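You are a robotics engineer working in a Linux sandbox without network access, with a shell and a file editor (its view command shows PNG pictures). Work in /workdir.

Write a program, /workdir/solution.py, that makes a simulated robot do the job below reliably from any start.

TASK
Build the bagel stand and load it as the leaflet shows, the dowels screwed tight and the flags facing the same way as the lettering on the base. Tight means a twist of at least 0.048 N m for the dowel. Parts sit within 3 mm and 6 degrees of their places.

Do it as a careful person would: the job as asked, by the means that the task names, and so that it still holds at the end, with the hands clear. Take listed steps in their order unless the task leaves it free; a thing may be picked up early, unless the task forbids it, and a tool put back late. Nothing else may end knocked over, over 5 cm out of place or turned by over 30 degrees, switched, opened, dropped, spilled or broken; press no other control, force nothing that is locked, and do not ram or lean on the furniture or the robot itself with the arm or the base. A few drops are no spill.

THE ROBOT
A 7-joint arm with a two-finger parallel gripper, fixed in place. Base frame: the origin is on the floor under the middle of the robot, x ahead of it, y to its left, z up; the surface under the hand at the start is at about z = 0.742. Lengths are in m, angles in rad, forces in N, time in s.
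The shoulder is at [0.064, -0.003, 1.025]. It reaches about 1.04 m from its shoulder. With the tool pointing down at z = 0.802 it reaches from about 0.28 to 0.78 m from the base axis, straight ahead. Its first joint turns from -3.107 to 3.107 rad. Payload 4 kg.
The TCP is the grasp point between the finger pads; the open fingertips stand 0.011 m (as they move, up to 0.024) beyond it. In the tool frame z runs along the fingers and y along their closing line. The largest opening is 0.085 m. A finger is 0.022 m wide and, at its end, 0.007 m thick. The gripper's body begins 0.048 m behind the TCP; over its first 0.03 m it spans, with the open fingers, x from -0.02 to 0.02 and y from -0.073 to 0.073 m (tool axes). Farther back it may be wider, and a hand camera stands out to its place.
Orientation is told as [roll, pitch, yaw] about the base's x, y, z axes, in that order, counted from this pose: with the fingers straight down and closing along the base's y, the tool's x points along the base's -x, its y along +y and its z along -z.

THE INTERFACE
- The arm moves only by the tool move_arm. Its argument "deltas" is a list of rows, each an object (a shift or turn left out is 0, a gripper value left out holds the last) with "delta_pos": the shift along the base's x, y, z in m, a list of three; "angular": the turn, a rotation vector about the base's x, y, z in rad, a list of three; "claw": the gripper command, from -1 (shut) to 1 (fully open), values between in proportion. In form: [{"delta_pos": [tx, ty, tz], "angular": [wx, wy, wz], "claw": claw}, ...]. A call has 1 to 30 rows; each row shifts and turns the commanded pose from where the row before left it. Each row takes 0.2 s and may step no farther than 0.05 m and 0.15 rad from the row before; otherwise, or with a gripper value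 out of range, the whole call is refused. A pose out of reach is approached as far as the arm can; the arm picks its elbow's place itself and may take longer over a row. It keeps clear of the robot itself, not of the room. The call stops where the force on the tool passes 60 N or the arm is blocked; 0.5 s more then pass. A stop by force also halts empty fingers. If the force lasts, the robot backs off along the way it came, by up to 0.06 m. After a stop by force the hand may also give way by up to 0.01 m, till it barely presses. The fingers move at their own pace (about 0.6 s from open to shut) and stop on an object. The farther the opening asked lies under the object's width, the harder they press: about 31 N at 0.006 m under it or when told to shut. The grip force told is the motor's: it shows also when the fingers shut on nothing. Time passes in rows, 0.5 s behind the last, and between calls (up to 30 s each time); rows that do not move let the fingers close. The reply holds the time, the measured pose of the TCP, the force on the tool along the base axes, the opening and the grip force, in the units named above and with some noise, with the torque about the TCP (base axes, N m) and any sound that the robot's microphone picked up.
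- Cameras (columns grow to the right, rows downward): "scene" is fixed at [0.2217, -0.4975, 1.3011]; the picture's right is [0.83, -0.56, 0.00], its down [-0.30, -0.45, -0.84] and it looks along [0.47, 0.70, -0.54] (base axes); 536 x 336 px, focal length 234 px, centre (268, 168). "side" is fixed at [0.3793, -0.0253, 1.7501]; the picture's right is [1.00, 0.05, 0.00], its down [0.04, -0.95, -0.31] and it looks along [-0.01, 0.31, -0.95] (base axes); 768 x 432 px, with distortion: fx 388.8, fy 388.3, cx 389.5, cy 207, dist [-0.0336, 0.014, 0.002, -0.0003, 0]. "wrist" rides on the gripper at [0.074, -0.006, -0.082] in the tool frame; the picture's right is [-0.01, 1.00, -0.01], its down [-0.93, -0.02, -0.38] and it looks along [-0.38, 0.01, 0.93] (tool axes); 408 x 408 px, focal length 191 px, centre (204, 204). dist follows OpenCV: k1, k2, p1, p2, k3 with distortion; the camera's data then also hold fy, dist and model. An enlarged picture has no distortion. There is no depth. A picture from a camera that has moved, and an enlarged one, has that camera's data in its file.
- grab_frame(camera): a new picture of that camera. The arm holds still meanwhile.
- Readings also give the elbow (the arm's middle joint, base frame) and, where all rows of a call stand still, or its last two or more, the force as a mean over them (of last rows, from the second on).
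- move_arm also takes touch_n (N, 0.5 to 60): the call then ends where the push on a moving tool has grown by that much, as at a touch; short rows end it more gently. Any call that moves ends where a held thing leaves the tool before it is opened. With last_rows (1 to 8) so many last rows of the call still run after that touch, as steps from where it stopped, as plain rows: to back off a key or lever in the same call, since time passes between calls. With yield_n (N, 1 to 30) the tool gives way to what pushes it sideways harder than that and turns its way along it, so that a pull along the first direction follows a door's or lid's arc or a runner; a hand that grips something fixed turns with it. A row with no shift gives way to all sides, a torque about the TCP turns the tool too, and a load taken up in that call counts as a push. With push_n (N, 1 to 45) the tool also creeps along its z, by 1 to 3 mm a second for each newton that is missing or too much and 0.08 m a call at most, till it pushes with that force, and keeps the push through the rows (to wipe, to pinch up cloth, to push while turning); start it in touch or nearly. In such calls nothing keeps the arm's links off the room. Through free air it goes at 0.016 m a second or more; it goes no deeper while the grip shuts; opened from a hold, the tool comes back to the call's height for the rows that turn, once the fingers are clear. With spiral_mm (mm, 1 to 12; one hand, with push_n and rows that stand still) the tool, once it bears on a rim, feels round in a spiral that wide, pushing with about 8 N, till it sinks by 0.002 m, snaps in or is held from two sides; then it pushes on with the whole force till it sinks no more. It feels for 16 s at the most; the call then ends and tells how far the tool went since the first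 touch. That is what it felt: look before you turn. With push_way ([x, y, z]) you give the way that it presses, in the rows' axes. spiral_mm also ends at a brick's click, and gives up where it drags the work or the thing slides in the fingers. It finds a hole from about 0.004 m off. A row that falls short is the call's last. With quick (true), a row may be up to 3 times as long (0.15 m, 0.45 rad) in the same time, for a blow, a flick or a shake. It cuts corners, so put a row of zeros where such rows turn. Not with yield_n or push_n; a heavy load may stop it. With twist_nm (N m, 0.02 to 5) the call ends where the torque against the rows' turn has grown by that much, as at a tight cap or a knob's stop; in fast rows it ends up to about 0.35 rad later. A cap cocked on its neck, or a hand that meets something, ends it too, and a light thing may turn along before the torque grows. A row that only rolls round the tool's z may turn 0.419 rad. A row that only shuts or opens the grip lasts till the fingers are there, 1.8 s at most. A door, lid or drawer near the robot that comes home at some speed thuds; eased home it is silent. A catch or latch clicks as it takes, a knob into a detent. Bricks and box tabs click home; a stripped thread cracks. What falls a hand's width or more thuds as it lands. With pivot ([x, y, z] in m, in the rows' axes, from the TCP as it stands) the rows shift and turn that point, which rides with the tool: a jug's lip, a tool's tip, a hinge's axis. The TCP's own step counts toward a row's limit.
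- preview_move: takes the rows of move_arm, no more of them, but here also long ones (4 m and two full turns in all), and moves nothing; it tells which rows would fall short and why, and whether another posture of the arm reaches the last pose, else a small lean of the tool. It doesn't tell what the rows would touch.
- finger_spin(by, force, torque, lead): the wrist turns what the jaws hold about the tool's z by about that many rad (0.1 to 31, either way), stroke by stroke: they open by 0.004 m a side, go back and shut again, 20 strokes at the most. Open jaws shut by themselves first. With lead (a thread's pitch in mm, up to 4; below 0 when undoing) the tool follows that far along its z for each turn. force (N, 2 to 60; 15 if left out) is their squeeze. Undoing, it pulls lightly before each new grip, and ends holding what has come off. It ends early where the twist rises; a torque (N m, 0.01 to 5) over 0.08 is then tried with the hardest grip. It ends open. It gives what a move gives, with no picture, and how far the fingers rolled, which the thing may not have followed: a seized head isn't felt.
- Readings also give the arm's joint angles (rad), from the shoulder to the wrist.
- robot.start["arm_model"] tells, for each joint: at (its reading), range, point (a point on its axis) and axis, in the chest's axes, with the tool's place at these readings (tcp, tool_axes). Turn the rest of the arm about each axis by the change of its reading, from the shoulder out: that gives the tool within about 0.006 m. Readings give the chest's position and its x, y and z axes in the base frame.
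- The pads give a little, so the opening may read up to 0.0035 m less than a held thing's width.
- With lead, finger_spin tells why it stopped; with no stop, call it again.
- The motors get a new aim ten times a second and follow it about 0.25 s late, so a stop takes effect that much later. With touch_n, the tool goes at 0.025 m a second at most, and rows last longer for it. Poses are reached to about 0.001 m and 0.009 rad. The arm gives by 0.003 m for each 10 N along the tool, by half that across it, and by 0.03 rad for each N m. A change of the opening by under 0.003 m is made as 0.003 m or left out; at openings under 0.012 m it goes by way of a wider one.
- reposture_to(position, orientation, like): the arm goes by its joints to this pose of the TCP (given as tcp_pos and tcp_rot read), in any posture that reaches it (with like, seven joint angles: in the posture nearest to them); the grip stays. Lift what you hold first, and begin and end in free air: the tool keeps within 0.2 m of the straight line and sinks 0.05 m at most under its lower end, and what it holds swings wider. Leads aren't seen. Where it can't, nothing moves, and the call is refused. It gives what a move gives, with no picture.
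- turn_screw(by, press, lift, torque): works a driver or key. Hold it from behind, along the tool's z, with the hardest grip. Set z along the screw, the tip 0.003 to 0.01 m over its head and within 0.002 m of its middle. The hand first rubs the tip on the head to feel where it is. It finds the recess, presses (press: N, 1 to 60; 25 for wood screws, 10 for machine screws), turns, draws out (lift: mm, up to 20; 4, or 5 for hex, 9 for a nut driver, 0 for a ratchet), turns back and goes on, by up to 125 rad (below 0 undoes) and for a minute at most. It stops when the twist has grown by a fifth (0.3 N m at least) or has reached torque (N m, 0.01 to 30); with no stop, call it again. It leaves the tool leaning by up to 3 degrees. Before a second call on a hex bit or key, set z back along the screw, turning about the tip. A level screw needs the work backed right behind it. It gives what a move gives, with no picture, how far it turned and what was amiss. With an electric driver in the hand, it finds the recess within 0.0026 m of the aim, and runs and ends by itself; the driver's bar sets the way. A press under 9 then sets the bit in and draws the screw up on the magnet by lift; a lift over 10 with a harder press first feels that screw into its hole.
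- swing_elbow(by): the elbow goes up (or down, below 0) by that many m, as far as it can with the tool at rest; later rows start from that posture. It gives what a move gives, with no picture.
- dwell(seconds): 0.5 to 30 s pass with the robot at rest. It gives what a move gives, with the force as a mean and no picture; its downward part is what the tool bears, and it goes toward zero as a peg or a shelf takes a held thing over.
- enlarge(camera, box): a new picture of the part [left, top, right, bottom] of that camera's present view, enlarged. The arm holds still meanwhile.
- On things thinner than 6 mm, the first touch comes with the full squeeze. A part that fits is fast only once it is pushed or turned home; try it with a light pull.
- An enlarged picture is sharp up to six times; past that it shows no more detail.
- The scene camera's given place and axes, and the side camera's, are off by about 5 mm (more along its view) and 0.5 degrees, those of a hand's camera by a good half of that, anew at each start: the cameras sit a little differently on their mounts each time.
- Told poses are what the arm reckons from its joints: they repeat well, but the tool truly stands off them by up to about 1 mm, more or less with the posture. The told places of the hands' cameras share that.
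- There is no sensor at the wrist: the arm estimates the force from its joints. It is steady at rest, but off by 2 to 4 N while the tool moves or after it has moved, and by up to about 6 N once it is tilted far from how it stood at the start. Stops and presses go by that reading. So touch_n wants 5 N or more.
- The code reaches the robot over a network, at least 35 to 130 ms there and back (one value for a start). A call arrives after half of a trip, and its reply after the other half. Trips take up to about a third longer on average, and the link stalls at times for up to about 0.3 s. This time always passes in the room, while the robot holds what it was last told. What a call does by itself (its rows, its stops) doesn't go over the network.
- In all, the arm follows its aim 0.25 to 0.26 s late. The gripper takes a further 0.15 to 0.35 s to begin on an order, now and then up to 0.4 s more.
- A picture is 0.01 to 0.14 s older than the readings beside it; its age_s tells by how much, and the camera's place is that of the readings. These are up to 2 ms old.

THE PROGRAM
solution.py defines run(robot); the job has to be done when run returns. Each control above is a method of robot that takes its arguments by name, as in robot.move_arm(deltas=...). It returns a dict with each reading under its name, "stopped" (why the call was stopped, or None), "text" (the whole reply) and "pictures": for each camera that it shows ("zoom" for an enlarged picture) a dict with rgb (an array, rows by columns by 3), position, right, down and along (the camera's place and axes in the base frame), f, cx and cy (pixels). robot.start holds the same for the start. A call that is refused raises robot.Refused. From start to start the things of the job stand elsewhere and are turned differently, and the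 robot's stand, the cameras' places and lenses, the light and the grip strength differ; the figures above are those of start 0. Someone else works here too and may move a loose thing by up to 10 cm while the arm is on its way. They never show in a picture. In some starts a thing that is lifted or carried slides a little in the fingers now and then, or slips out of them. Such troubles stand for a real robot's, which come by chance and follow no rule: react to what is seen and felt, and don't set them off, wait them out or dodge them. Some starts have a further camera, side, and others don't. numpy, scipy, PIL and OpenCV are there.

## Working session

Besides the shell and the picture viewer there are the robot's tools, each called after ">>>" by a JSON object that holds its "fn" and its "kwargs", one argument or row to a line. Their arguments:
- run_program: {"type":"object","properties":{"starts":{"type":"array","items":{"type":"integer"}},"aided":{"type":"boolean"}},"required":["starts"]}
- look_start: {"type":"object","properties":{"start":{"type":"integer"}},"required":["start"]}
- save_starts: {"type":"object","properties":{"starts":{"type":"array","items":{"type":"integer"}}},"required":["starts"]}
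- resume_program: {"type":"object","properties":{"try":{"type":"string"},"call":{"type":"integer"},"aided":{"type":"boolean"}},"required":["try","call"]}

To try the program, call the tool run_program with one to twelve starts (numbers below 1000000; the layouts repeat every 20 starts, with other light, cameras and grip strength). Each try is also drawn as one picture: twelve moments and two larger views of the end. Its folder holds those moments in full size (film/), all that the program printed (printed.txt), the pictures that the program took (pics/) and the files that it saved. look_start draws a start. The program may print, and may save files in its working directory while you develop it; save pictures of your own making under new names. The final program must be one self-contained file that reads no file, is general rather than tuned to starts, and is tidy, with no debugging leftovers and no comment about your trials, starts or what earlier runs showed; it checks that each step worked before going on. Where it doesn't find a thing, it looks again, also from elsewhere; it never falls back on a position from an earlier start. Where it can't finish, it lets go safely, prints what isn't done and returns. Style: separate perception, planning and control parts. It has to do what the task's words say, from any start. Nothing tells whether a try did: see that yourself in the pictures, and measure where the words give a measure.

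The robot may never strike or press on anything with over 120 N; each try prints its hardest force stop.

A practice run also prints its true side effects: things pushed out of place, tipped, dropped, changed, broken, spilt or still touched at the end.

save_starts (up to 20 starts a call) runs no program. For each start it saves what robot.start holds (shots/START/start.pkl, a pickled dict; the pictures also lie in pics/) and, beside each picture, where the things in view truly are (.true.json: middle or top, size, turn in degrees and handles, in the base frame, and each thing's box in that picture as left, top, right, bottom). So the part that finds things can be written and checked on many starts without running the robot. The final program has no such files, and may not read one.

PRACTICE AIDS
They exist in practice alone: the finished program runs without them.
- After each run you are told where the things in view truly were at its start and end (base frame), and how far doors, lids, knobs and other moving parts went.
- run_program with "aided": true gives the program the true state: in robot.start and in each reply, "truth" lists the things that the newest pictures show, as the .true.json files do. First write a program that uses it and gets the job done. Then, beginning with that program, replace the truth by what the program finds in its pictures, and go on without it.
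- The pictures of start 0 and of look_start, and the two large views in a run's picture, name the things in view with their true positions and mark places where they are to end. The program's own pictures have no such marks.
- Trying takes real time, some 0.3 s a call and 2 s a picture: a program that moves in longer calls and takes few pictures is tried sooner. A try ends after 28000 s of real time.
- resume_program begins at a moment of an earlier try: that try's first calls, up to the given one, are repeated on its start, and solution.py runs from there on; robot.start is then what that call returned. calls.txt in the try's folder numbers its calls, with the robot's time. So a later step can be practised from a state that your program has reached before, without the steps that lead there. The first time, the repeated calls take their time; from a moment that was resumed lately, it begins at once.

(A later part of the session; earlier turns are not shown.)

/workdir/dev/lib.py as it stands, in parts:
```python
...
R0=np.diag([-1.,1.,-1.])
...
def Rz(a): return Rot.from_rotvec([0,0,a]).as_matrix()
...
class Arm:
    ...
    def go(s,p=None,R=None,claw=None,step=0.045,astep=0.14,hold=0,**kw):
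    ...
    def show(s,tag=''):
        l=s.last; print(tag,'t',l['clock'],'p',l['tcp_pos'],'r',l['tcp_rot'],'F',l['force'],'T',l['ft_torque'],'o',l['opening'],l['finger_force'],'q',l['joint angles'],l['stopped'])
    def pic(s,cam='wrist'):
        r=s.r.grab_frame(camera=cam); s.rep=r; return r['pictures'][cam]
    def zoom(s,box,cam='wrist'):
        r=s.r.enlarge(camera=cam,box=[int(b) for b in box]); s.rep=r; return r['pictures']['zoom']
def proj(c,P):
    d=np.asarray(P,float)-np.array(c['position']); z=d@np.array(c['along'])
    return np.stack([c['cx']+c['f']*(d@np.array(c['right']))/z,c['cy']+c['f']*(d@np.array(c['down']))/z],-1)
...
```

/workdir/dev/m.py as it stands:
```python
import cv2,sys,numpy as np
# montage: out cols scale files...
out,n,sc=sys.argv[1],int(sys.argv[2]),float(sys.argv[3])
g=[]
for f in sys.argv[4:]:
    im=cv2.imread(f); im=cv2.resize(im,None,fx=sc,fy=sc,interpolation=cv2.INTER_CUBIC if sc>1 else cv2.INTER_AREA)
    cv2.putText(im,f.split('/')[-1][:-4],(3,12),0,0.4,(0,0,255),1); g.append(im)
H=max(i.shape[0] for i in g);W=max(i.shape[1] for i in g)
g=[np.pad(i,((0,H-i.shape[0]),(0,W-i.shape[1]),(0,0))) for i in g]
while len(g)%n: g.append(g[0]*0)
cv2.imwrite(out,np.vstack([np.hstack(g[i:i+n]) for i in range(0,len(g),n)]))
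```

View /workdir/v/a.png

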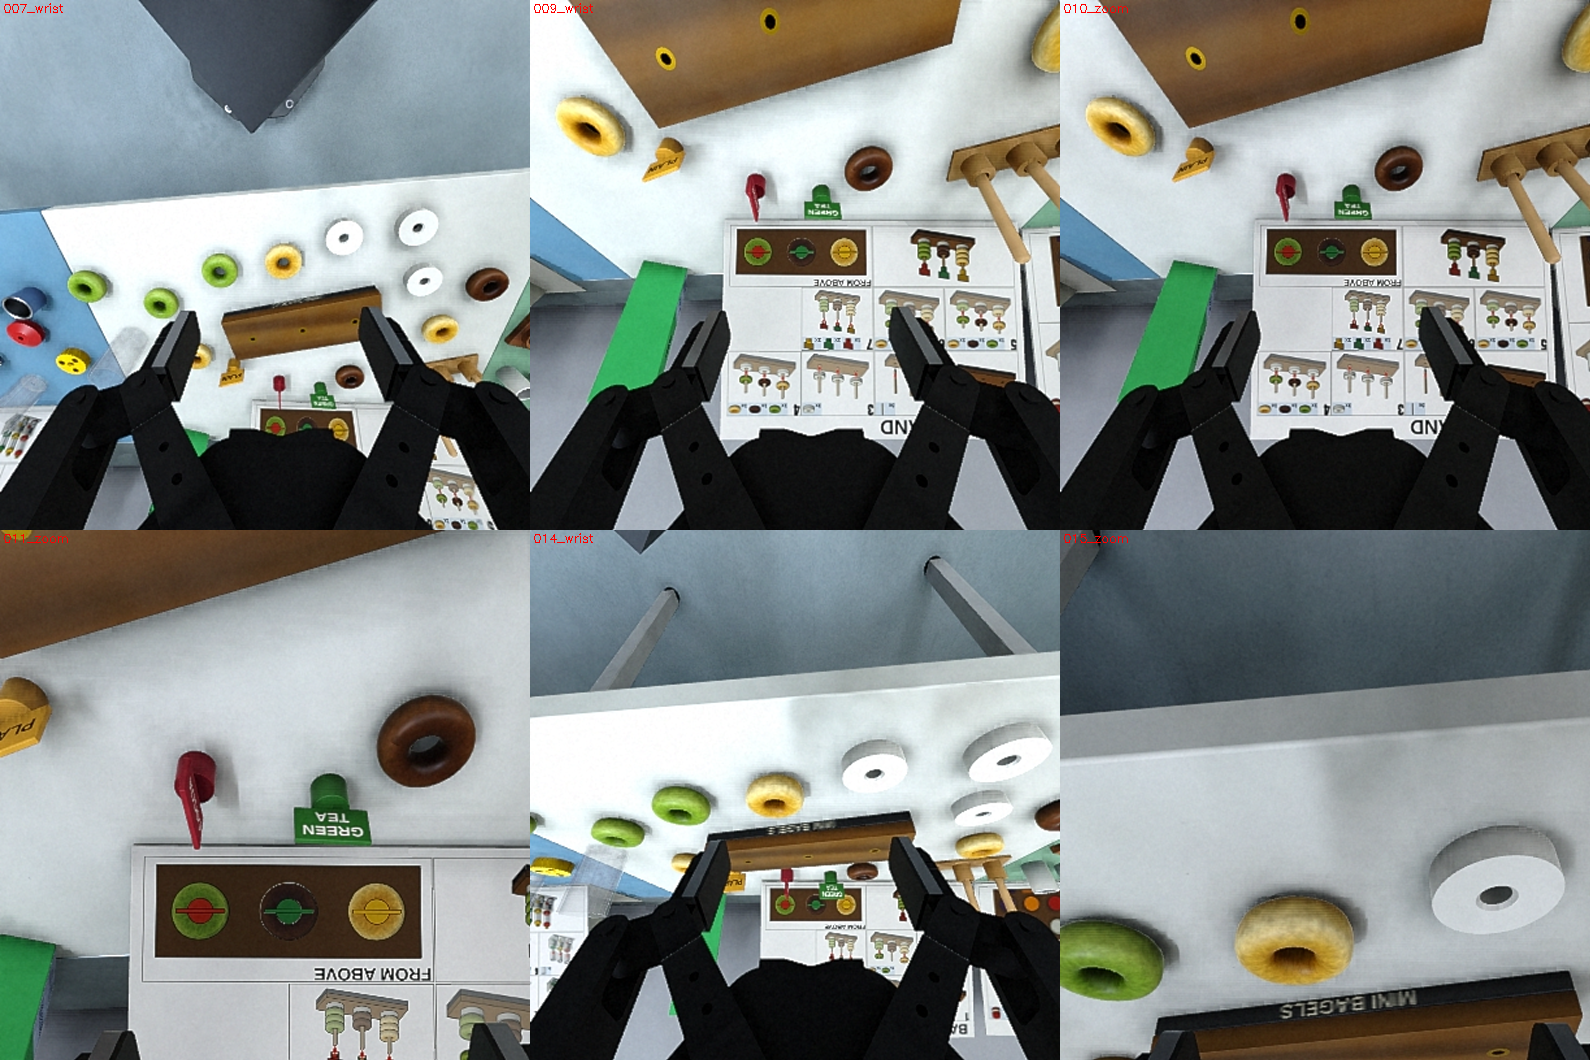

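View /workdir/runs/003_start2/film.png

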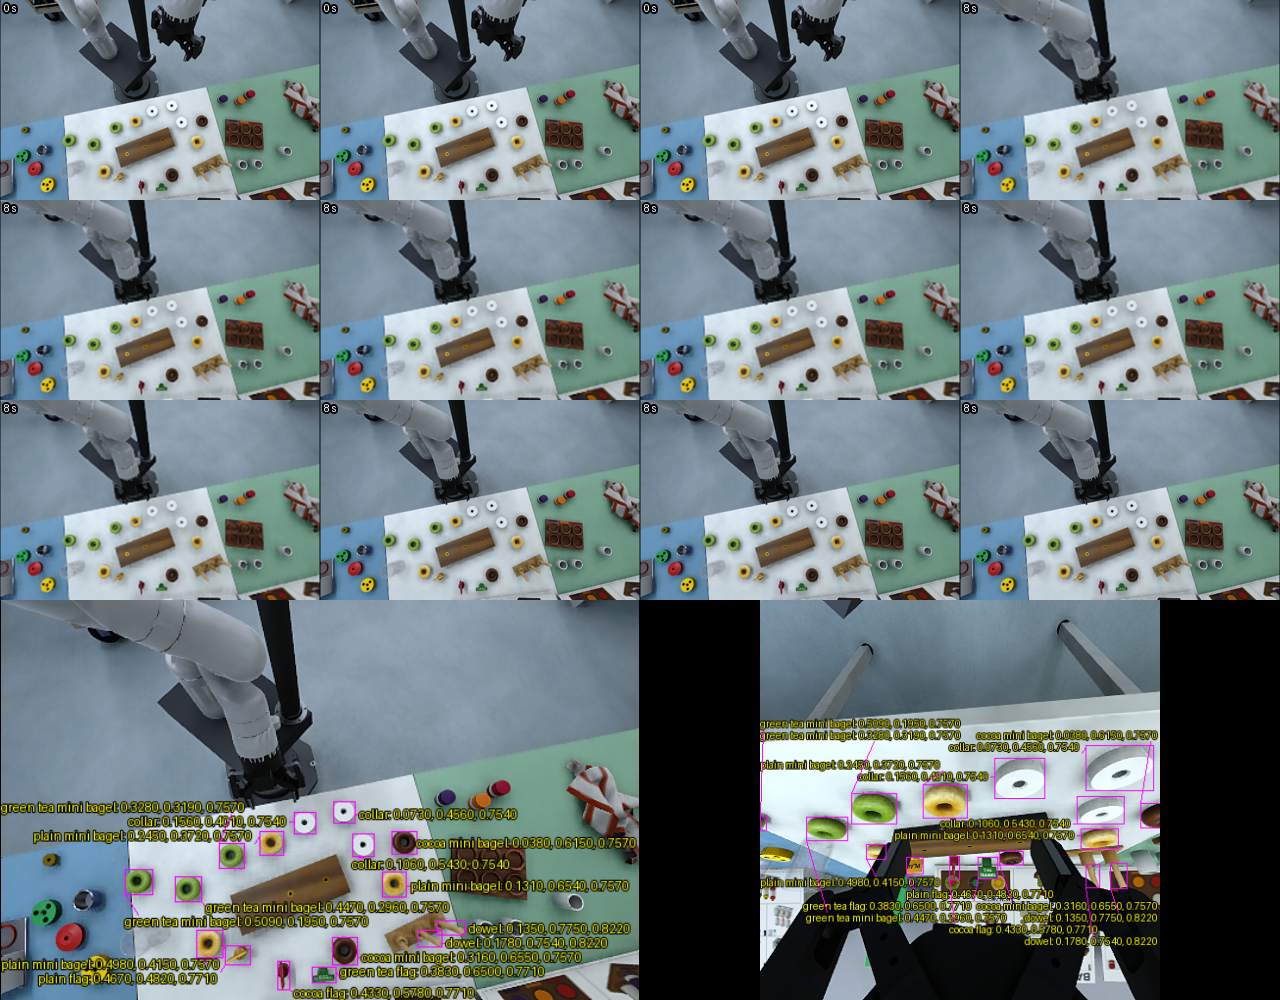

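```bash
cd /workdir; cat > dev/e2.py <<'E'
def run(robot):
    a=Arm(robot)
    z=a.zoom([290,150,420,290],'side'); print([(t['name'],t['centre'],t['size'],t['yaw']) for t in a.rep['truth']])
    z=a.zoom([150,210,240,290],'side'); print([(t['name'],t['centre'],t['size'],t['yaw']) for t in a.rep['truth']])
    D=[]
    def shot(P,half):
        c=a.pic(); uv=proj(c,P); z=a.zoom([uv[0]-half,uv[1]-half,uv[0]+half,uv[1]+half]); D.append((a.rep['tcp_pos'],a.rep['tcp_rot'],c,z)); a.show()
    a.go([0.28,0.5,1.0],Rz(np.radians(50))@R0)
    sd=robot.start['pictures']['side']; sc=robot.start['pictures']['scene']
    B=np.array([0.28,0.5,0.766])
    for yaw in (50,140,230,320):
        y=np.radians(yaw); e=np.array([np.cos(y),np.sin(y),0])
        a.go(B+[0,0,0.08]+0.03*e,Rz(y)@R0,hold=2); shot(B,40)
        for nm,c in (('side',sd),):
            uv=proj(c,a.p+[0,0,0.07]); a.zoom([uv[0]-90,uv[1]-55,uv[0]+90,uv[1]+55],nm)
    print([(t['name'],t['centre'],t['size'],t['yaw']) for t in a.rep['truth']])
    F=np.array([0.467,0.482,0.775])
    for yaw in (247,157,67):
        y=np.radians(yaw); e=np.array([np.cos(y),np.sin(y),0])
        a.go(F+[0,0,0.08],Rz(y)@R0)
        a.go(F+[0,0,0.035]-0.02*e,Rz(y)@R0,hold=2); shot(F,45)
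    pickle.dump(D,open('d.pkl','wb'))
E
cat dev/lib.py dev/e2.py > solution.py
```

```text
(no output)
```

>>> {"fn": "run_program", "kwargs": {
  "starts": [2],
  "aided": true
}}

```text
start 2: the program crashed; ended at 6 s after 6 calls; force stops 0; side effects: none; picture: runs/004_start2/film.png
truly, at the start (base frame, m): collar middle [0.156, 0.401, 0.754], turned 115.0 degrees; plain mini bagel middle [0.131, 0.654, 0.757], turned -62.0 degrees; plain mini bagel middle [0.245, 0.372, 0.757], turned -63.0 degrees; plain mini bagel middle [0.498, 0.415, 0.757], turned 20.0 degrees; plain flag middle [0.467, 0.482, 0.771], turned 157.0 degrees; collar middle [0.073, 0.456, 0.754], turned -65.0 degrees; cocoa mini bagel middle [0.316, 0.655, 0.757], turned -61.0 degrees; cocoa mini bagel middle [0.038, 0.615, 0.757], turned -172.0 degrees; green tea flag middle [0.383, 0.65, 0.771], turned -47.0 degrees; collar middle [0.106, 0.543, 0.754], turned 147.0 degrees; green tea mini bagel middle [0.328, 0.319, 0.757], turned 161.0 degrees; green tea mini bagel middle [0.447, 0.296, 0.757], turned -168.0 degrees; green tea mini bagel middle [0.509, 0.195, 0.757], turned 106.0 degrees; cocoa flag middle [0.433, 0.578, 0.771], turned -131.0 degrees; dowel middle [0.135, 0.775, 0.822], turned -116.0 degrees; dowel middle [0.178, 0.754, 0.822], turned -116.0 degrees
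truly, at the end (base frame, m): collar middle [0.156, 0.401, 0.754], turned 115.0 degrees; plain mini bagel middle [0.131, 0.654, 0.757], turned -62.0 degrees; plain mini bagel middle [0.245, 0.372, 0.757], turned -63.0 degrees; plain mini bagel middle [0.498, 0.415, 0.757], turned 20.0 degrees; plain flag middle [0.467, 0.482, 0.771], turned 157.0 degrees; collar middle [0.073, 0.456, 0.754], turned -65.0 degrees; cocoa mini bagel middle [0.316, 0.655, 0.757], turned -61.0 degrees; cocoa mini bagel middle [0.038, 0.615, 0.757], turned -172.0 degrees; green tea flag middle [0.383, 0.65, 0.771], turned -47.0 degrees; collar middle [0.106, 0.543, 0.754], turned 147.0 degrees; green tea mini bagel middle [0.328, 0.319, 0.757], turned 161.0 degrees; green tea mini bagel middle [0.447, 0.296, 0.757], turned -168.0 degrees; green tea mini bagel middle [0.509, 0.195, 0.757], turned 106.0 degrees; cocoa flag middle [0.433, 0.578, 0.771], turned -131.0 degrees; dowel middle [0.135, 0.775, 0.822], turned -116.0 degrees; dowel middle [0.178, 0.754, 0.822], turned -116.0 degrees
el', [0.038, 0.615, 0.757], [0.056, 0.054, 0.022], -172.0), ('green tea flag', [0.383, 0.65, 0.771], [0.048, 0.025, 0.05], -47.0), ('collar', [0.106, 0.543, 0.754], [0.052, 0.052, 0.015], 147.0), ('green tea mini bagel', [0.328, 0.319, 0.757], [0.056, 0.054, 0.022], 161.0), ('green tea mini bagel', [0.447, 0.296, 0.757], [0.056, 0.054, 0.022], -168.0), ('green tea mini bagel', [0.509, 0.195, 0.757], [0.056, 0.054, 0.022], 106.0), ('cocoa flag', [0.433, 0.578, 0.771], [0.048, 0.025, 0.05], -131.0), ('dowel', [0.135, 0.775, 0.822], [0.011, 0.011, 0.14], -116.0), ('dowel', [0.178, 0.754, 0.822], [0.011, 0.011, 0.14], -116.0)]
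[('collar', [0.156, 0.401, 0.754], [0.052, 0.052, 0.015], 115.0), ('plain mini bagel', [0.131, 0.654, 0.757], [0.056, 0.054, 0.022], -62.0), ('plain mini bagel', [0.245, 0.372, 0.757], [0.056, 0.054, 0.022], -63.0), ('plain mini bagel', [0.498, 0.415, 0.757], [0.056, 0.054, 0.022], 20.0), ('plain flag', [0.467, 0.482, 0.771], [0.048, 0.025, 0.05], 157.0), ('collar', [0.073, 0.456, 0.754], [0.052, 0.052, 0.015], -65.0), ('cocoa mini bagel', [0.316, 0.655, 0.757], [0.056, 0.054, 0.022], -61.0), ('cocoa mini bagel', [0.038, 0.615, 0.757], [0.056, 0.054, 0.022], -172.0), ('green tea flag', [0.383, 0.65, 0.771], [0.048, 0.025, 0.05], -47.0), ('collar', [0.106, 0.543, 0.754], [0.052, 0.052, 0.015], 147.0), ('green tea mini bagel', [0.328, 0.319, 0.757], [0.056, 0.054, 0.022], 161.0), ('green tea mini bagel', [0.447, 0.296, 0.757], [0.056, 0.054, 0.022], -168.0), ('green tea mini bagel', [0.509, 0.195, 0.757], [0.056, 0.054, 0.022], 106.0), ('cocoa flag', [0.433, 0.578, 0.771], [0.048, 0.025, 0.05], -131.0), ('dowel', [0.135, 0.775, 0.822], [0.011, 0.011, 0.14], -116.0), ('dowel', [0.178, 0.754, 0.822], [0.011, 0.011, 0.14], -116.0)]
Traceback (most recent call last):
  File "solution.py", line 52, in run
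    a.go(B+[0,0,0.08]+0.03*e,Rz(y)@R0,hold=2); shot(B,40)
                                               ~~~~^^^^^^
  File "solution.py", line 46, in shot
    c=a.pic(); uv=proj(c,P); z=a.zoom([uv[0]-half,uv[1]-half,uv[0]+half,uv[1]+half]); D.append((a.rep['tcp_pos'],a.rep['tcp_rot'],c,z)); a.show()
                                                                                                ~~~~~^^^^^^^^^^^
KeyError: 'tcp_pos'
```

```bash
cd /workdir; sed -i "s/a.rep\['tcp_pos'\],a.rep\['tcp_rot'\]/a.last['tcp_pos'],a.last['tcp_rot']/; /t\['size'\]/d" dev/e2.py; cat dev/lib.py dev/e2.py > solution.py
```

```text
(no output)
```

>>> {"fn": "run_program", "kwargs": {
  "starts": [2],
  "aided": true
}}

```text
start 2: the program ran to its end; ended at 22 s after 29 calls; force stops 0; side effects: none; picture: runs/005_start2/film.png
truly, at the start (base frame, m): collar middle [0.156, 0.401, 0.754], turned 115.0 degrees; plain mini bagel middle [0.131, 0.654, 0.757], turned -62.0 degrees; plain mini bagel middle [0.245, 0.372, 0.757], turned -63.0 degrees; plain mini bagel middle [0.498, 0.415, 0.757], turned 20.0 degrees; plain flag middle [0.467, 0.482, 0.771], turned 157.0 degrees; collar middle [0.073, 0.456, 0.754], turned -65.0 degrees; cocoa mini bagel middle [0.316, 0.655, 0.757], turned -61.0 degrees; cocoa mini bagel middle [0.038, 0.615, 0.757], turned -172.0 degrees; green tea flag middle [0.383, 0.65, 0.771], turned -47.0 degrees; collar middle [0.106, 0.543, 0.754], turned 147.0 degrees; green tea mini bagel middle [0.328, 0.319, 0.757], turned 161.0 degrees; green tea mini bagel middle [0.447, 0.296, 0.757], turned -168.0 degrees; green tea mini bagel middle [0.509, 0.195, 0.757], turned 106.0 degrees; cocoa flag middle [0.433, 0.578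, 0.771], turned -131.0 degrees; dowel middle [0.135, 0.775, 0.822], turned -116.0 degrees; dowel middle [0.178, 0.754, 0.822], turned -116.0 degrees
truly, at the end (base frame, m): collar middle [0.156, 0.401, 0.754], turned 115.0 degrees; plain mini bagel middle [0.131, 0.654, 0.757], turned -62.0 degrees; plain mini bagel middle [0.245, 0.372, 0.757], turned -63.0 degrees; plain mini bagel middle [0.498, 0.415, 0.757], turned 20.0 degrees; plain flag middle [0.467, 0.482, 0.771], turned 157.0 degrees; collar middle [0.073, 0.456, 0.754], turned -65.0 degrees; cocoa mini bagel middle [0.316, 0.655, 0.757], turned -61.0 degrees; cocoa mini bagel middle [0.038, 0.615, 0.757], turned -172.0 degrees; green tea flag middle [0.383, 0.65, 0.771], turned -47.0 degrees; collar middle [0.106, 0.543, 0.754], turned 147.0 degrees; green tea mini bagel middle [0.328, 0.319, 0.757], turned 161.0 degrees; green tea mini bagel middle [0.447, 0.296, 0.757], turned -168.0 degrees; green tea mini bagel middle [0.509, 0.195, 0.757], turned 106.0 degrees; cocoa flag middle [0.433, 0.578, 0.771], turned -131.0 degrees; dowel middle [0.135, 0.775, 0.822], turned -116.0 degrees; dowel middle [0.178, 0.754, 0.822], turned -116.0 degrees
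 t 3.7 p [0.2998, 0.5224, 0.8459] r [-0.003, 0.0, 0.875] F [0.0, 1.0, 0.4] T [-0.07, 0.07, 0.07] o 0.0853 0.0 q [0.99, 0.834, -0.291, 1.288, 0.251, 1.056, 2.7] None
 t 6.9 p [0.2721, 0.5199, 0.8458] r [0.004, -0.004, 1.923] F [0.4, 0.9, 0.6] T [-0.15, 0.1, 0.03] o 0.0853 0.0 q [0.674, 1.532, -1.901, 1.33, 1.609, 1.899, 3.061] None
 t 7.8 p [0.2717, 0.52, 0.846] r [0.004, -0.002, 1.923] F [0.4, 0.9, 0.6] T [-0.15, 0.1, 0.03] o 0.0853 0.0 q [0.675, 1.531, -1.901, 1.328, 1.609, 1.897, 3.06] None
 t 8.7 p [0.2717, 0.52, 0.8459] r [0.004, -0.002, 1.923] F [0.4, 0.9, 0.6] T [-0.15, 0.11, 0.03] o 0.0853 0.2 q [0.675, 1.531, -1.901, 1.33, 1.609, 1.897, 3.06] None
 t 12.7 p [0.4432, 0.5391, 0.8099] r [0.002, 0.002, 0.651] F [-0.3, 0.7, 0.9] T [-0.11, -0.11, -0.14] o 0.0853 0.0 q [0.611, 1.454, -1.607, 0.84, 1.504, 1.676, 2.337] None
 t 17.1 p [0.4533, 0.5136, 0.809] r [0.002, 0.003, -0.921] F [-1.1, 0.4, 0.3] T [0.06, -0.01, 0.03] o 0.0853 0.1 q [0.532, 1.445, -1.59, 0.939, 1.48, 1.656, 0.742] None
 t 21.5 p [0.4269, 0.5035, 0.8088] r [0.0, 0.002, -2.492] F [-0.5, -0.2, 0.7] T [0.03, 0.04, 0.0] o 0.0853 0.0 q [0.503, 1.41, -1.532, 1.072, 1.414, 1.614, -0.925] None
```

```bash
cd /workdir; P=runs/005_start2/pics; ls $P/*.png | xargs -n1 basename | tr '\n' ' '; python3 dev/m.py v/a.png 4 1 $P/004*png $P/005*png $P/020*png $P/021*png $P/023*png $P/024*png $P/026*png $P/027*png; python3 dev/m.py v/b.png 2 1 $P/001*png $P/002*png $P/006*png $P/010*png
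```

```text
000_scene.png 000_side.png 000_wrist.png 003_wrist.png 004_zoom.png 005_zoom.png 008_wrist.png 009_zoom.png 010_zoom.png 012_wrist.png 013_zoom.png 014_zoom.png 016_wrist.png 017_zoom.png 018_zoom.png 022_wrist.png 023_zoom.png 026_wrist.png 027_zoom.png 031_wrist.png 032_zoom.png [ WARN:0@0.021] global loadsave.cpp:275 findDecoder imread_('runs/005_start2/pics/020*png'): can't open/read file: check file path/integrity
Traceback (most recent call last):
  File "/workdir/dev/m.py", line 6, in <module>
    im=cv2.imread(f); im=cv2.resize(im,None,fx=sc,fy=sc,interpolation=cv2.INTER_CUBIC if sc>1 else cv2.INTER_AREA)
                         ~~~~~~~~~~^^^^^^^^^^^^^^^^^^^^^^^^^^^^^^^^^^^^^^^^^^^^^^^^^^^^^^^^^^^^^^^^^^^^^^^^^^^^^^^
cv2.error: OpenCV(4.12.0) /io/opencv/modules/imgproc/src/resize.cpp:4208: error: (-215:Assertion failed) !ssize.empty() in function 'resize'

[ WARN:0@0.007] global loadsave.cpp:275 findDecoder imread_('runs/005_start2/pics/001*png'): can't open/read file: check file path/integrity
Traceback (most recent call last):
  File "/workdir/dev/m.py", line 6, in <module>
    im=cv2.imread(f); im=cv2.resize(im,None,fx=sc,fy=sc,interpolation=cv2.INTER_CUBIC if sc>1 else cv2.INTER_AREA)
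                         ~~~~~~~~~~^^^^^^^^^^^^^^^^^^^^^^^^^^^^^^^^^^^^^^^^^^^^^^^^^^^^^^^^^^^^^^^^^^^^^^^^^^^^^^^
cv2.error: OpenCV(4.12.0) /io/opencv/modules/imgproc/src/resize.cpp:4208: error: (-215:Assertion failed) !ssize.empty() in function 'resize'
```

```bash
cd /workdir; P=runs/005_start2/pics; python3 dev/m.py v/a.png 4 1 $P/003*png $P/004*png $P/022*png $P/023*png $P/026*png $P/027*png $P/031*png $P/032*png; python3 dev/m.py v/b.png 2 1 $P/005*png $P/010*png
```

```text
(no output)
```

View /workdir/v/a.png

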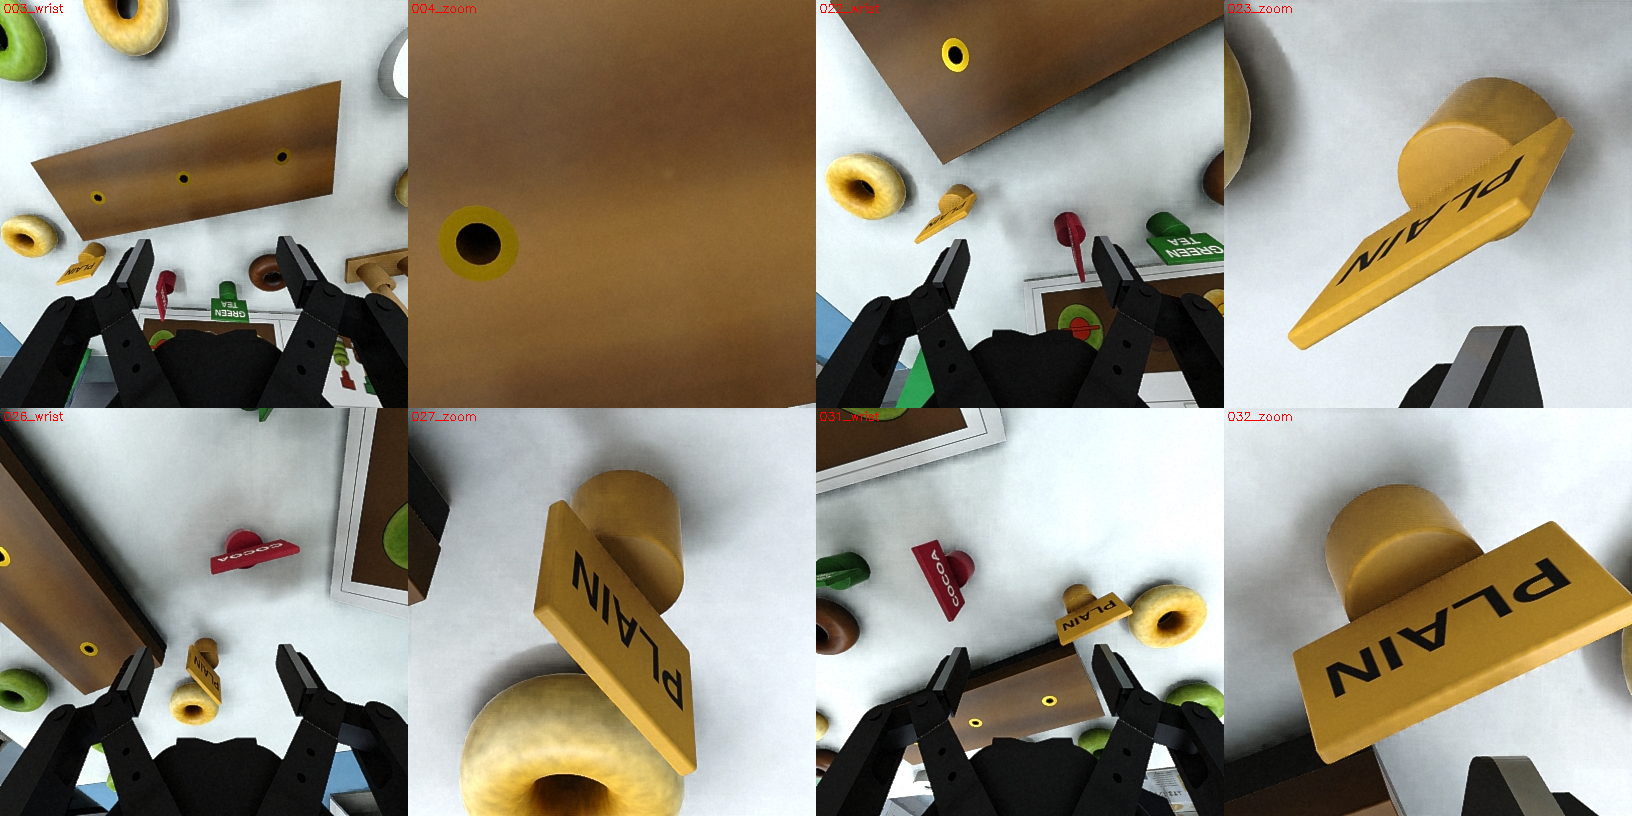

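View /workdir/v/b.png

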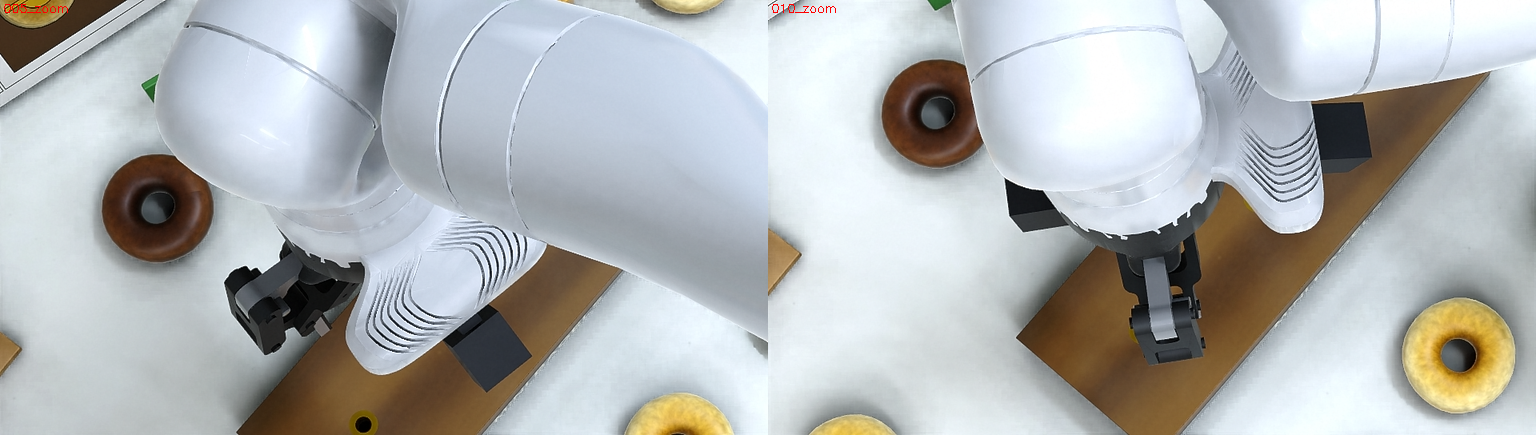

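```bash
cd /workdir; cat > dev/lib.py <<'E'
import numpy as np, cv2, pickle, json
from scipy.spatial.transform import Rotation as Rot
R0=np.diag([-1.,1.,-1.])
def rot_of(rpy): return Rot.from_euler('xyz',rpy).as_matrix()@R0
def rpy_of(R): return Rot.from_matrix(R@R0).as_euler('xyz')
def Rz(a): return Rot.from_rotvec([0,0,a]).as_matrix()
def Ry(a): return Rot.from_rotvec([0,a,0]).as_matrix()
def Rx(a): return Rot.from_rotvec([a,0,0]).as_matrix()
def wrap(a): return (a+np.pi)%(2*np.pi)-np.pi
def frame(h,l=0.):
    z=np.array([np.sin(l)*np.cos(h),np.sin(l)*np.sin(h),-np.cos(l)]); x=np.array([np.cos(l)*np.cos(h),np.cos(l)*np.sin(h),np.sin(l)])
    return np.stack([x,np.cross(z,x),z],1)
SH=np.array([0.06,0,1.025])
def az(p): return np.arctan2(p[1]-SH[1],p[0]-SH[0])
def split(p,R):
    a=az(p); r=np.hypot(*(p-SH)[:2]); L=Rz(-a)@R
    ax=np.cross([0,0,-1],L[:,2]); s=np.linalg.norm(ax); w=ax/max(s,1e-9)*np.arctan2(s,-L[2,2])
    U=Rot.from_rotvec(-w).as_matrix()@L
    return np.array([a,r,p[2],w[0],w[1],np.arctan2(U[1,0],U[0,0])])
def join(v):
    return np.array([SH[0]+v[1]*np.cos(v[0]),SH[1]+v[1]*np.sin(v[0]),v[2]]),Rz(v[0])@Rot.from_rotvec([v[3],v[4],0]).as_matrix()@frame(v[5])
class Arm:
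    def __init__(s,robot):
        s.r=robot; s.last=robot.start
        if 'tcp_pos' not in s.last: s.last=robot.dwell(seconds=0.5)
        s.log=[]
        w=robot.start.get('pictures',{}).get('wrist') or s.pic()
        s.cp=s.R.T@(w['position']-s.p); s.cR=s.R.T@np.stack([w['right'],w['down'],w['along']],1); s.f=w['f']
    p=property(lambda s:np.array(s.last['tcp_pos']))
    R=property(lambda s:rot_of(s.last['tcp_rot']))
    def rows(s,rows,**kw):
        for k in range(0,len(rows),30):
            s.last=s.r.move_arm(deltas=rows[k:k+30],**kw)
            if s.last['stopped']: print('STOP',s.last['stopped']); break
        return s.last
    def go(s,p=None,R=None,claw=None,step=0.04,astep=0.12,hold=0,**kw):
        p=s.p if p is None else np.array(p,float); R=s.R if R is None else R
        a,b=split(s.p,s.R),split(p,R)
        n=1
        while True:
            P=[join(a+(b-a)*t) for t in np.linspace(0,1,n+1)]
            D=[(q[0]-o[0],Rot.from_matrix(q[1]@o[1].T).as_rotvec()) for o,q in zip(P,P[1:])]
            if all(np.linalg.norm(d)<=step and np.linalg.norm(w)<=astep for d,w in D): break
            n+=1
        rows=[dict(delta_pos=d.tolist(),angular=w.tolist()) for d,w in D]+[dict(delta_pos=[0,0,0]) for i in range(hold)]
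        if claw is not None: rows[0]['claw']=float(claw)
        return s.rows(rows,**kw)
    def fine(s,p,R):
        s.go(p,R,hold=1); s.go(p,R,hold=1)
    def grip(s,w): return s.rows([dict(claw=float(np.clip(w/0.085*2-1,-1,1)))])
    def show(s,tag=''):
        l=s.last; print(tag,'t',l['clock'],'p',l['tcp_pos'],'r',l['tcp_rot'],'F',l['force'],'T',l['ft_torque'],'o',l['opening'],l['finger_force'],'q',np.round(l['joint angles'],2),l['stopped'] or '',{k:v for k,v in l.items() if k not in ('clock','tcp_pos','tcp_rot','force','ft_torque','opening','finger_force','joint angles','stopped','text','elbow','chest position','chest axes','truth','pictures',"joints allow a turn about the tool's z of",'arm_model')} or '')
    def pic(s,cam='wrist',tag=''):
        r=s.r.grab_frame(camera=cam); s.rep=r; c=r['pictures'][cam]; s.log.append(dict(c,p=s.p,R=s.R,tag=tag,truth=r.get('truth'),opening=s.last['opening'])); return c
    def zoom(s,box,cam='wrist',tag=''):
        r=s.r.enlarge(camera=cam,box=[int(b) for b in box]); s.rep=r; c=r['pictures']['zoom']; s.log.append(dict(c,p=s.p,R=s.R,tag=tag,truth=r.get('truth'),opening=s.last['opening'])); return c
    def zoom_at(s,P,rad,tag=''):
        d=(s.R@s.cR).T@(P-s.p-s.R@s.cp); uv=204+s.f*d[:2]/d[2]; h=np.clip(s.f*rad/d[2],34,204); uv=np.clip(uv,h,408-h)
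        return s.zoom([uv[0]-h,uv[1]-h,uv[0]+h,uv[1]+h],tag=tag)
    def ext(s,c,name,P,rad,tag=''):
        uv=proj(c,P); h=max(c['f']*rad/((P-c['position'])@c['along']),15); return s.zoom([uv[0]-1.6*h,uv[1]-h,uv[0]+1.6*h,uv[1]+h],name,tag)
    def save(s): pickle.dump(s.log,open('d.pkl','wb'))
    def true(s,name,near=None):
        T=[t for t in s.last['truth'] if name in t['name']]
        if near is not None: T.sort(key=lambda t:np.linalg.norm(np.array(t['centre'])[:2]-np.array(near)[:2]))
        return T
def proj(c,P):
    d=np.asarray(P,float)-np.array(c['position']); z=d@np.array(c['along'])
    return np.stack([c['cx']+c['f']*(d@np.array(c['right']))/z,c['cy']+c['f']*(d@np.array(c['down']))/z],-1)
def unproj(c,uv,z):
    uv=np.asarray(uv,float)
    d=np.array(c['along'])+((uv[...,:1]-c['cx'])*np.array(c['right'])+(uv[...,1:]-c['cy'])*np.array(c['down']))/c['f']
    return np.array(c['position'])+d*((z-c['position'][2])/d[...,2:])
E
cat > dev/e3.py <<'E'
def run(robot):
    a=Arm(robot)
    v=split(a.p,a.R); print(v.round(2))
    for A in (85,50,15):
        p,R=join([np.radians(A),0.50,1.10,0,0,0]); a.go(p,frame(np.radians(A),0.15),hold=1); a.pic(tag='wide')
    a.show()
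    A=np.radians(52)
    p,R=join([A,0.60,1.05,0,0,0]); a.go(p,frame(A,0.8),hold=1); a.pic(tag='leaf'); a.zoom([84,0,324,240],tag='leafz')
    a.show()
    a.save()
E
cat dev/lib.py dev/e3.py > solution.py
```

```text
(no output)
```

>>> {"fn": "run_program", "kwargs": {
  "starts": [0,19],
  "aided": true
}}

```text
start 0: the program ran to its end; ended at 12 s after 9 calls; force stops 0; side effects: none; picture: runs/006_start0/film.png
truly, at the start (base frame, m): collar middle [0.605, 0.145, 0.749], turned -135.0 degrees; plain mini bagel middle [0.533, 0.177, 0.753], turned -122.0 degrees; plain mini bagel middle [0.153, 0.496, 0.753], turned -55.0 degrees; plain mini bagel middle [0.197, 0.382, 0.753], turned -48.0 degrees; plain flag middle [0.762, 0.368, 0.767], turned 106.0 degrees; collar middle [0.249, 0.573, 0.749], turned 88.0 degrees; cocoa mini bagel middle [0.623, 0.296, 0.753], turned -145.0 degrees; cocoa mini bagel middle [0.537, 0.389, 0.753], turned -132.0 degrees; cocoa flag middle [0.689, 0.263, 0.767], turned 153.0 degrees; collar middle [0.308, 0.53, 0.749], turned 143.0 degrees; green tea mini bagel middle [0.558, -0.048, 0.753], turned -145.0 degrees; green tea mini bagel middle [0.442, 0.088, 0.753], turned -69.0 degrees; green tea mini bagel middle [0.424, 0.183, 0.753], turned 81.0 degrees; green tea flag middle [0.8, 0.405, 0.767], turned 131.0 degrees; dowel middle [0.373, 0.585, 0.818], turned -112.0 degrees; dowel middle [0.423, 0.565, 0.818], turned -112.0 degrees
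truly, at the end (base frame, m): collar middle [0.605, 0.145, 0.749], turned -135.0 degrees; plain mini bagel middle [0.533, 0.177, 0.753], turned -122.0 degrees; plain mini bagel middle [0.153, 0.496, 0.753], turned -55.0 degrees; plain mini bagel middle [0.197, 0.382, 0.753], turned -48.0 degrees; plain flag middle [0.762, 0.368, 0.767], turned 106.0 degrees; collar middle [0.249, 0.573, 0.749], turned 88.0 degrees; cocoa mini bagel middle [0.623, 0.296, 0.753], turned -145.0 degrees; cocoa mini bagel middle [0.537, 0.389, 0.753], turned -132.0 degrees; cocoa flag middle [0.689, 0.263, 0.767], turned 153.0 degrees; collar middle [0.308, 0.53, 0.749], turned 143.0 degrees; green tea mini bagel middle [0.558, -0.048, 0.753], turned -145.0 degrees; green tea mini bagel middle [0.442, 0.088, 0.753], turned -69.0 degrees; green tea mini bagel middle [0.424, 0.183, 0.753], turned 81.0 degrees; green tea flag middle [0.8, 0.405, 0.767], turned 131.0 degrees; dowel middle [0.373, 0.585, 0.818], turned -112.0 degrees; dowel middle [0.423, 0.565, 0.818], turned -112.0 degrees
[0.92 0.42 1.06 0.   0.   2.22]
 t 8.5 p [0.5427, 0.1298, 1.1001] r [0.0, 0.15, -2.881] F [-1.9, 1.6, -1.3] T [-0.41, -0.38, 0.19] o 0.0851 0.1 q [ 0.63  0.36  0.56  1.3  -0.21  1.39  0.17]  
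 t 11.5 p [0.429, 0.4735, 1.0502] r [0.011, 0.796, -2.229] F [-1.2, -0.9, -0.8] T [-0.04, -0.56, 0.33] o 0.0851 0.0 q [ 1.07  0.26  0.2   1.86 -0.23  0.23  0.21]

start 19: the program ran to its end; ended at 12 s after 9 calls; force stops 0; side effects: none; picture: runs/006_start19/film.png
truly, at the start (base frame, m): collar middle [0.274, 0.373, 0.74], turned 70.0 degrees; plain mini bagel middle [0.494, 0.033, 0.743], turned -2.0 degrees; plain mini bagel middle [0.197, 0.545, 0.743], turned -143.0 degrees; plain mini bagel middle [0.452, 0.147, 0.743], turned -59.0 degrees; plain flag middle [0.583, 0.415, 0.758], turned 58.0 degrees; collar middle [0.098, 0.459, 0.74], turned 88.0 degrees; cocoa mini bagel middle [0.336, 0.209, 0.743], turned -51.0 degrees; cocoa mini bagel middle [0.195, 0.448, 0.743], turned -6.0 degrees; green tea flag middle [0.575, 0.307, 0.758], turned -147.0 degrees; collar middle [0.553, 0.133, 0.74], turned 1.0 degrees; green tea mini bagel middle [0.521, 0.446, 0.743], turned -155.0 degrees; green tea mini bagel middle [0.547, 0.25, 0.743], turned -111.0 degrees; green tea mini bagel middle [0.117, 0.639, 0.743], turned 53.0 degrees; cocoa flag middle [0.658, 0.267, 0.758], turned -37.0 degrees; dowel middle [0.228, 0.678, 0.81], turned -117.0 degrees; dowel middle [0.271, 0.656, 0.81], turned -117.0 degrees
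truly, at the end (base frame, m): collar middle [0.274, 0.373, 0.74], turned 70.0 degrees; plain mini bagel middle [0.494, 0.033, 0.743], turned -2.0 degrees; plain mini bagel middle [0.197, 0.545, 0.743], turned -143.0 degrees; plain mini bagel middle [0.452, 0.147, 0.743], turned -59.0 degrees; plain flag middle [0.583, 0.415, 0.758], turned 58.0 degrees; collar middle [0.098, 0.459, 0.74], turned 88.0 degrees; cocoa mini bagel middle [0.336, 0.209, 0.743], turned -51.0 degrees; cocoa mini bagel middle [0.195, 0.448, 0.743], turned -6.0 degrees; green tea flag middle [0.575, 0.307, 0.758], turned -147.0 degrees; collar middle [0.553, 0.133, 0.74], turned 1.0 degrees; green tea mini bagel middle [0.521, 0.446, 0.743], turned -155.0 degrees; green tea mini bagel middle [0.547, 0.25, 0.743], turned -111.0 degrees; green tea mini bagel middle [0.117, 0.639, 0.743], turned 53.0 degrees; cocoa flag middle [0.658, 0.267, 0.758], turned -37.0 degrees; dowel middle [0.228, 0.678, 0.81], turned -117.0 degrees; dowel middle [0.271, 0.656, 0.81], turned -117.0 degrees
[0.17 0.4  1.05 0.   0.   2.97]
 t 9.0 p [0.5425, 0.1293, 1.1003] r [-0.002, 0.152, -2.887] F [-2.1, -1.1, -0.1] T [0.09, -0.23, -0.01] o 0.0853 0.1 q [ 0.08  0.35 -0.27  1.28  0.1   1.37 -0.08]  
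 t 12.0 p [0.4291, 0.4733, 1.05] r [0.007, 0.798, -2.224] F [-1.5, -2.5, 0.1] T [0.29, -0.36, -0.15] o 0.0853 0.2 q [ 0.66  0.29 -0.32  1.85  0.43  0.24 -0.39]
```

```bash
cd /workdir; cat > dev/md.py <<'E'
import cv2,sys,numpy as np,pickle
# montage from d.pkl: out cols scale  run[:sel] ...   sel = python slice/list or tag
out,n,sc=sys.argv[1],int(sys.argv[2]),float(sys.argv[3])
g=[]
for a in sys.argv[4:]:
    r,_,sel=a.partition('@')
    L=list(enumerate(pickle.load(open(f'runs/{r}/d.pkl','rb'))))
    if sel and (sel[0].isdigit() or sel[0] in '-:'):
        L=eval(f'L[{sel}]') if ':' in sel else [L[int(i)] for i in sel.split(',')]
    elif sel: L=[l for l in L if l[1]['tag'].startswith(tuple(sel.split(',')))]
    for i,c in L:
        im=c['rgb'][:,:,::-1]
        if im.shape[1]>im.shape[0]*1.1:
            w=im.shape[0]; x=(im.shape[1]-w)//2; im=im[:,x:x+w]
        s=int(408*sc); im=cv2.resize(im,(s,s),interpolation=cv2.INTER_CUBIC if sc>1 else cv2.INTER_AREA)
        cv2.putText(im,f"{r.split('start')[-1]}:{i} {c['tag']}",(3,12),0,0.45,(0,0,255),1); g.append(im)
while len(g)%n: g.append(g[0]*0)
cv2.imwrite(out,np.vstack([np.hstack(g[i:i+n]) for i in range(0,len(g),n)]))
E
ls runs/006_start0; python3 dev/md.py v/a.png 5 0.8 006_start0 006_start19
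```

```text
calls.txt
d.pkl
film
film.png
pics
printed.txt
solution.py
```

View /workdir/v/a.png

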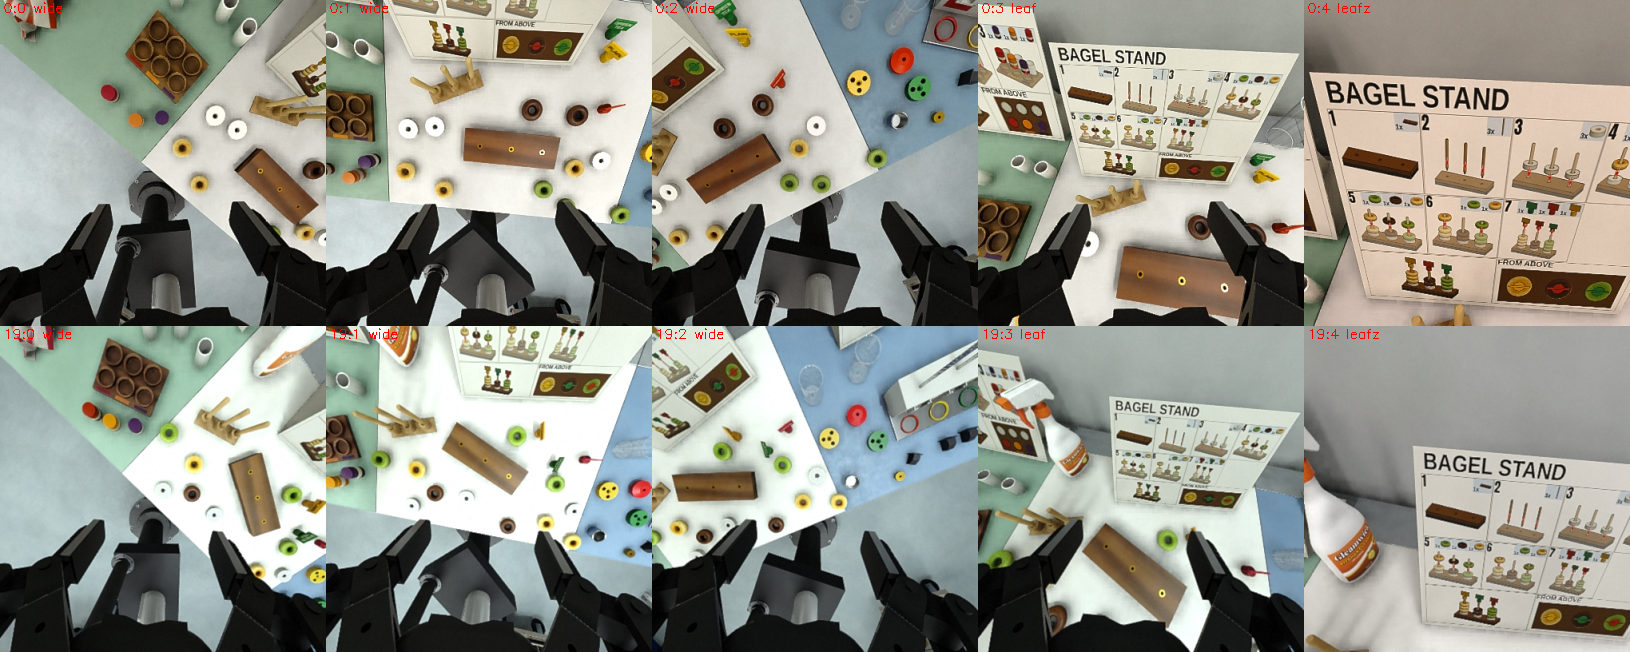

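```bash
cd /workdir; cat > /tmp/a.py <<'E'
import sys; sys.path.insert(0,'dev')
from lib import *
c=pickle.load(open('runs/006_start0/d.pkl','rb'))[1]
print(unproj(c,[[193,183],[231.5,187],[270.5,191]],0.764))
E
python3 /tmp/a.py
cat > dev/e4.py <<'E'
def run(robot):
    a=Arm(robot)
    H=np.array(HH)
    M=H[1]; A=az(M)
    a.go(M+[0,0,0.25],frame(A))
    for psi,l,h in ((0,0,0.06),(1.1,0,0.03),(2.2,0,0.06),(0,0.5,0.08),(-1.1,0,0.12),(-2.2,0,0.06)):
        a.go(M+[0,0,h],frame(A+psi,l),hold=2); a.show()
        a.pic(tag='cal')
        for k in range(3): a.zoom_at(H[k],0.02,tag=f'h{k}')
    a.go(M+[0,0,0.15],frame(A))
    a.save()
E
```

```text
[[0.36685769 0.40479602 0.764     ]
 [0.42654841 0.34074325 0.764     ]
 [0.48797794 0.27499813 0.764     ]]
```

```bash
cd /workdir; (cat dev/lib.py; echo "HH=[[0.367,0.405,0.764],[0.4265,0.3407,0.764],[0.488,0.275,0.764]]"; cat dev/e4.py) > solution.py
```

```text
(no output)
```

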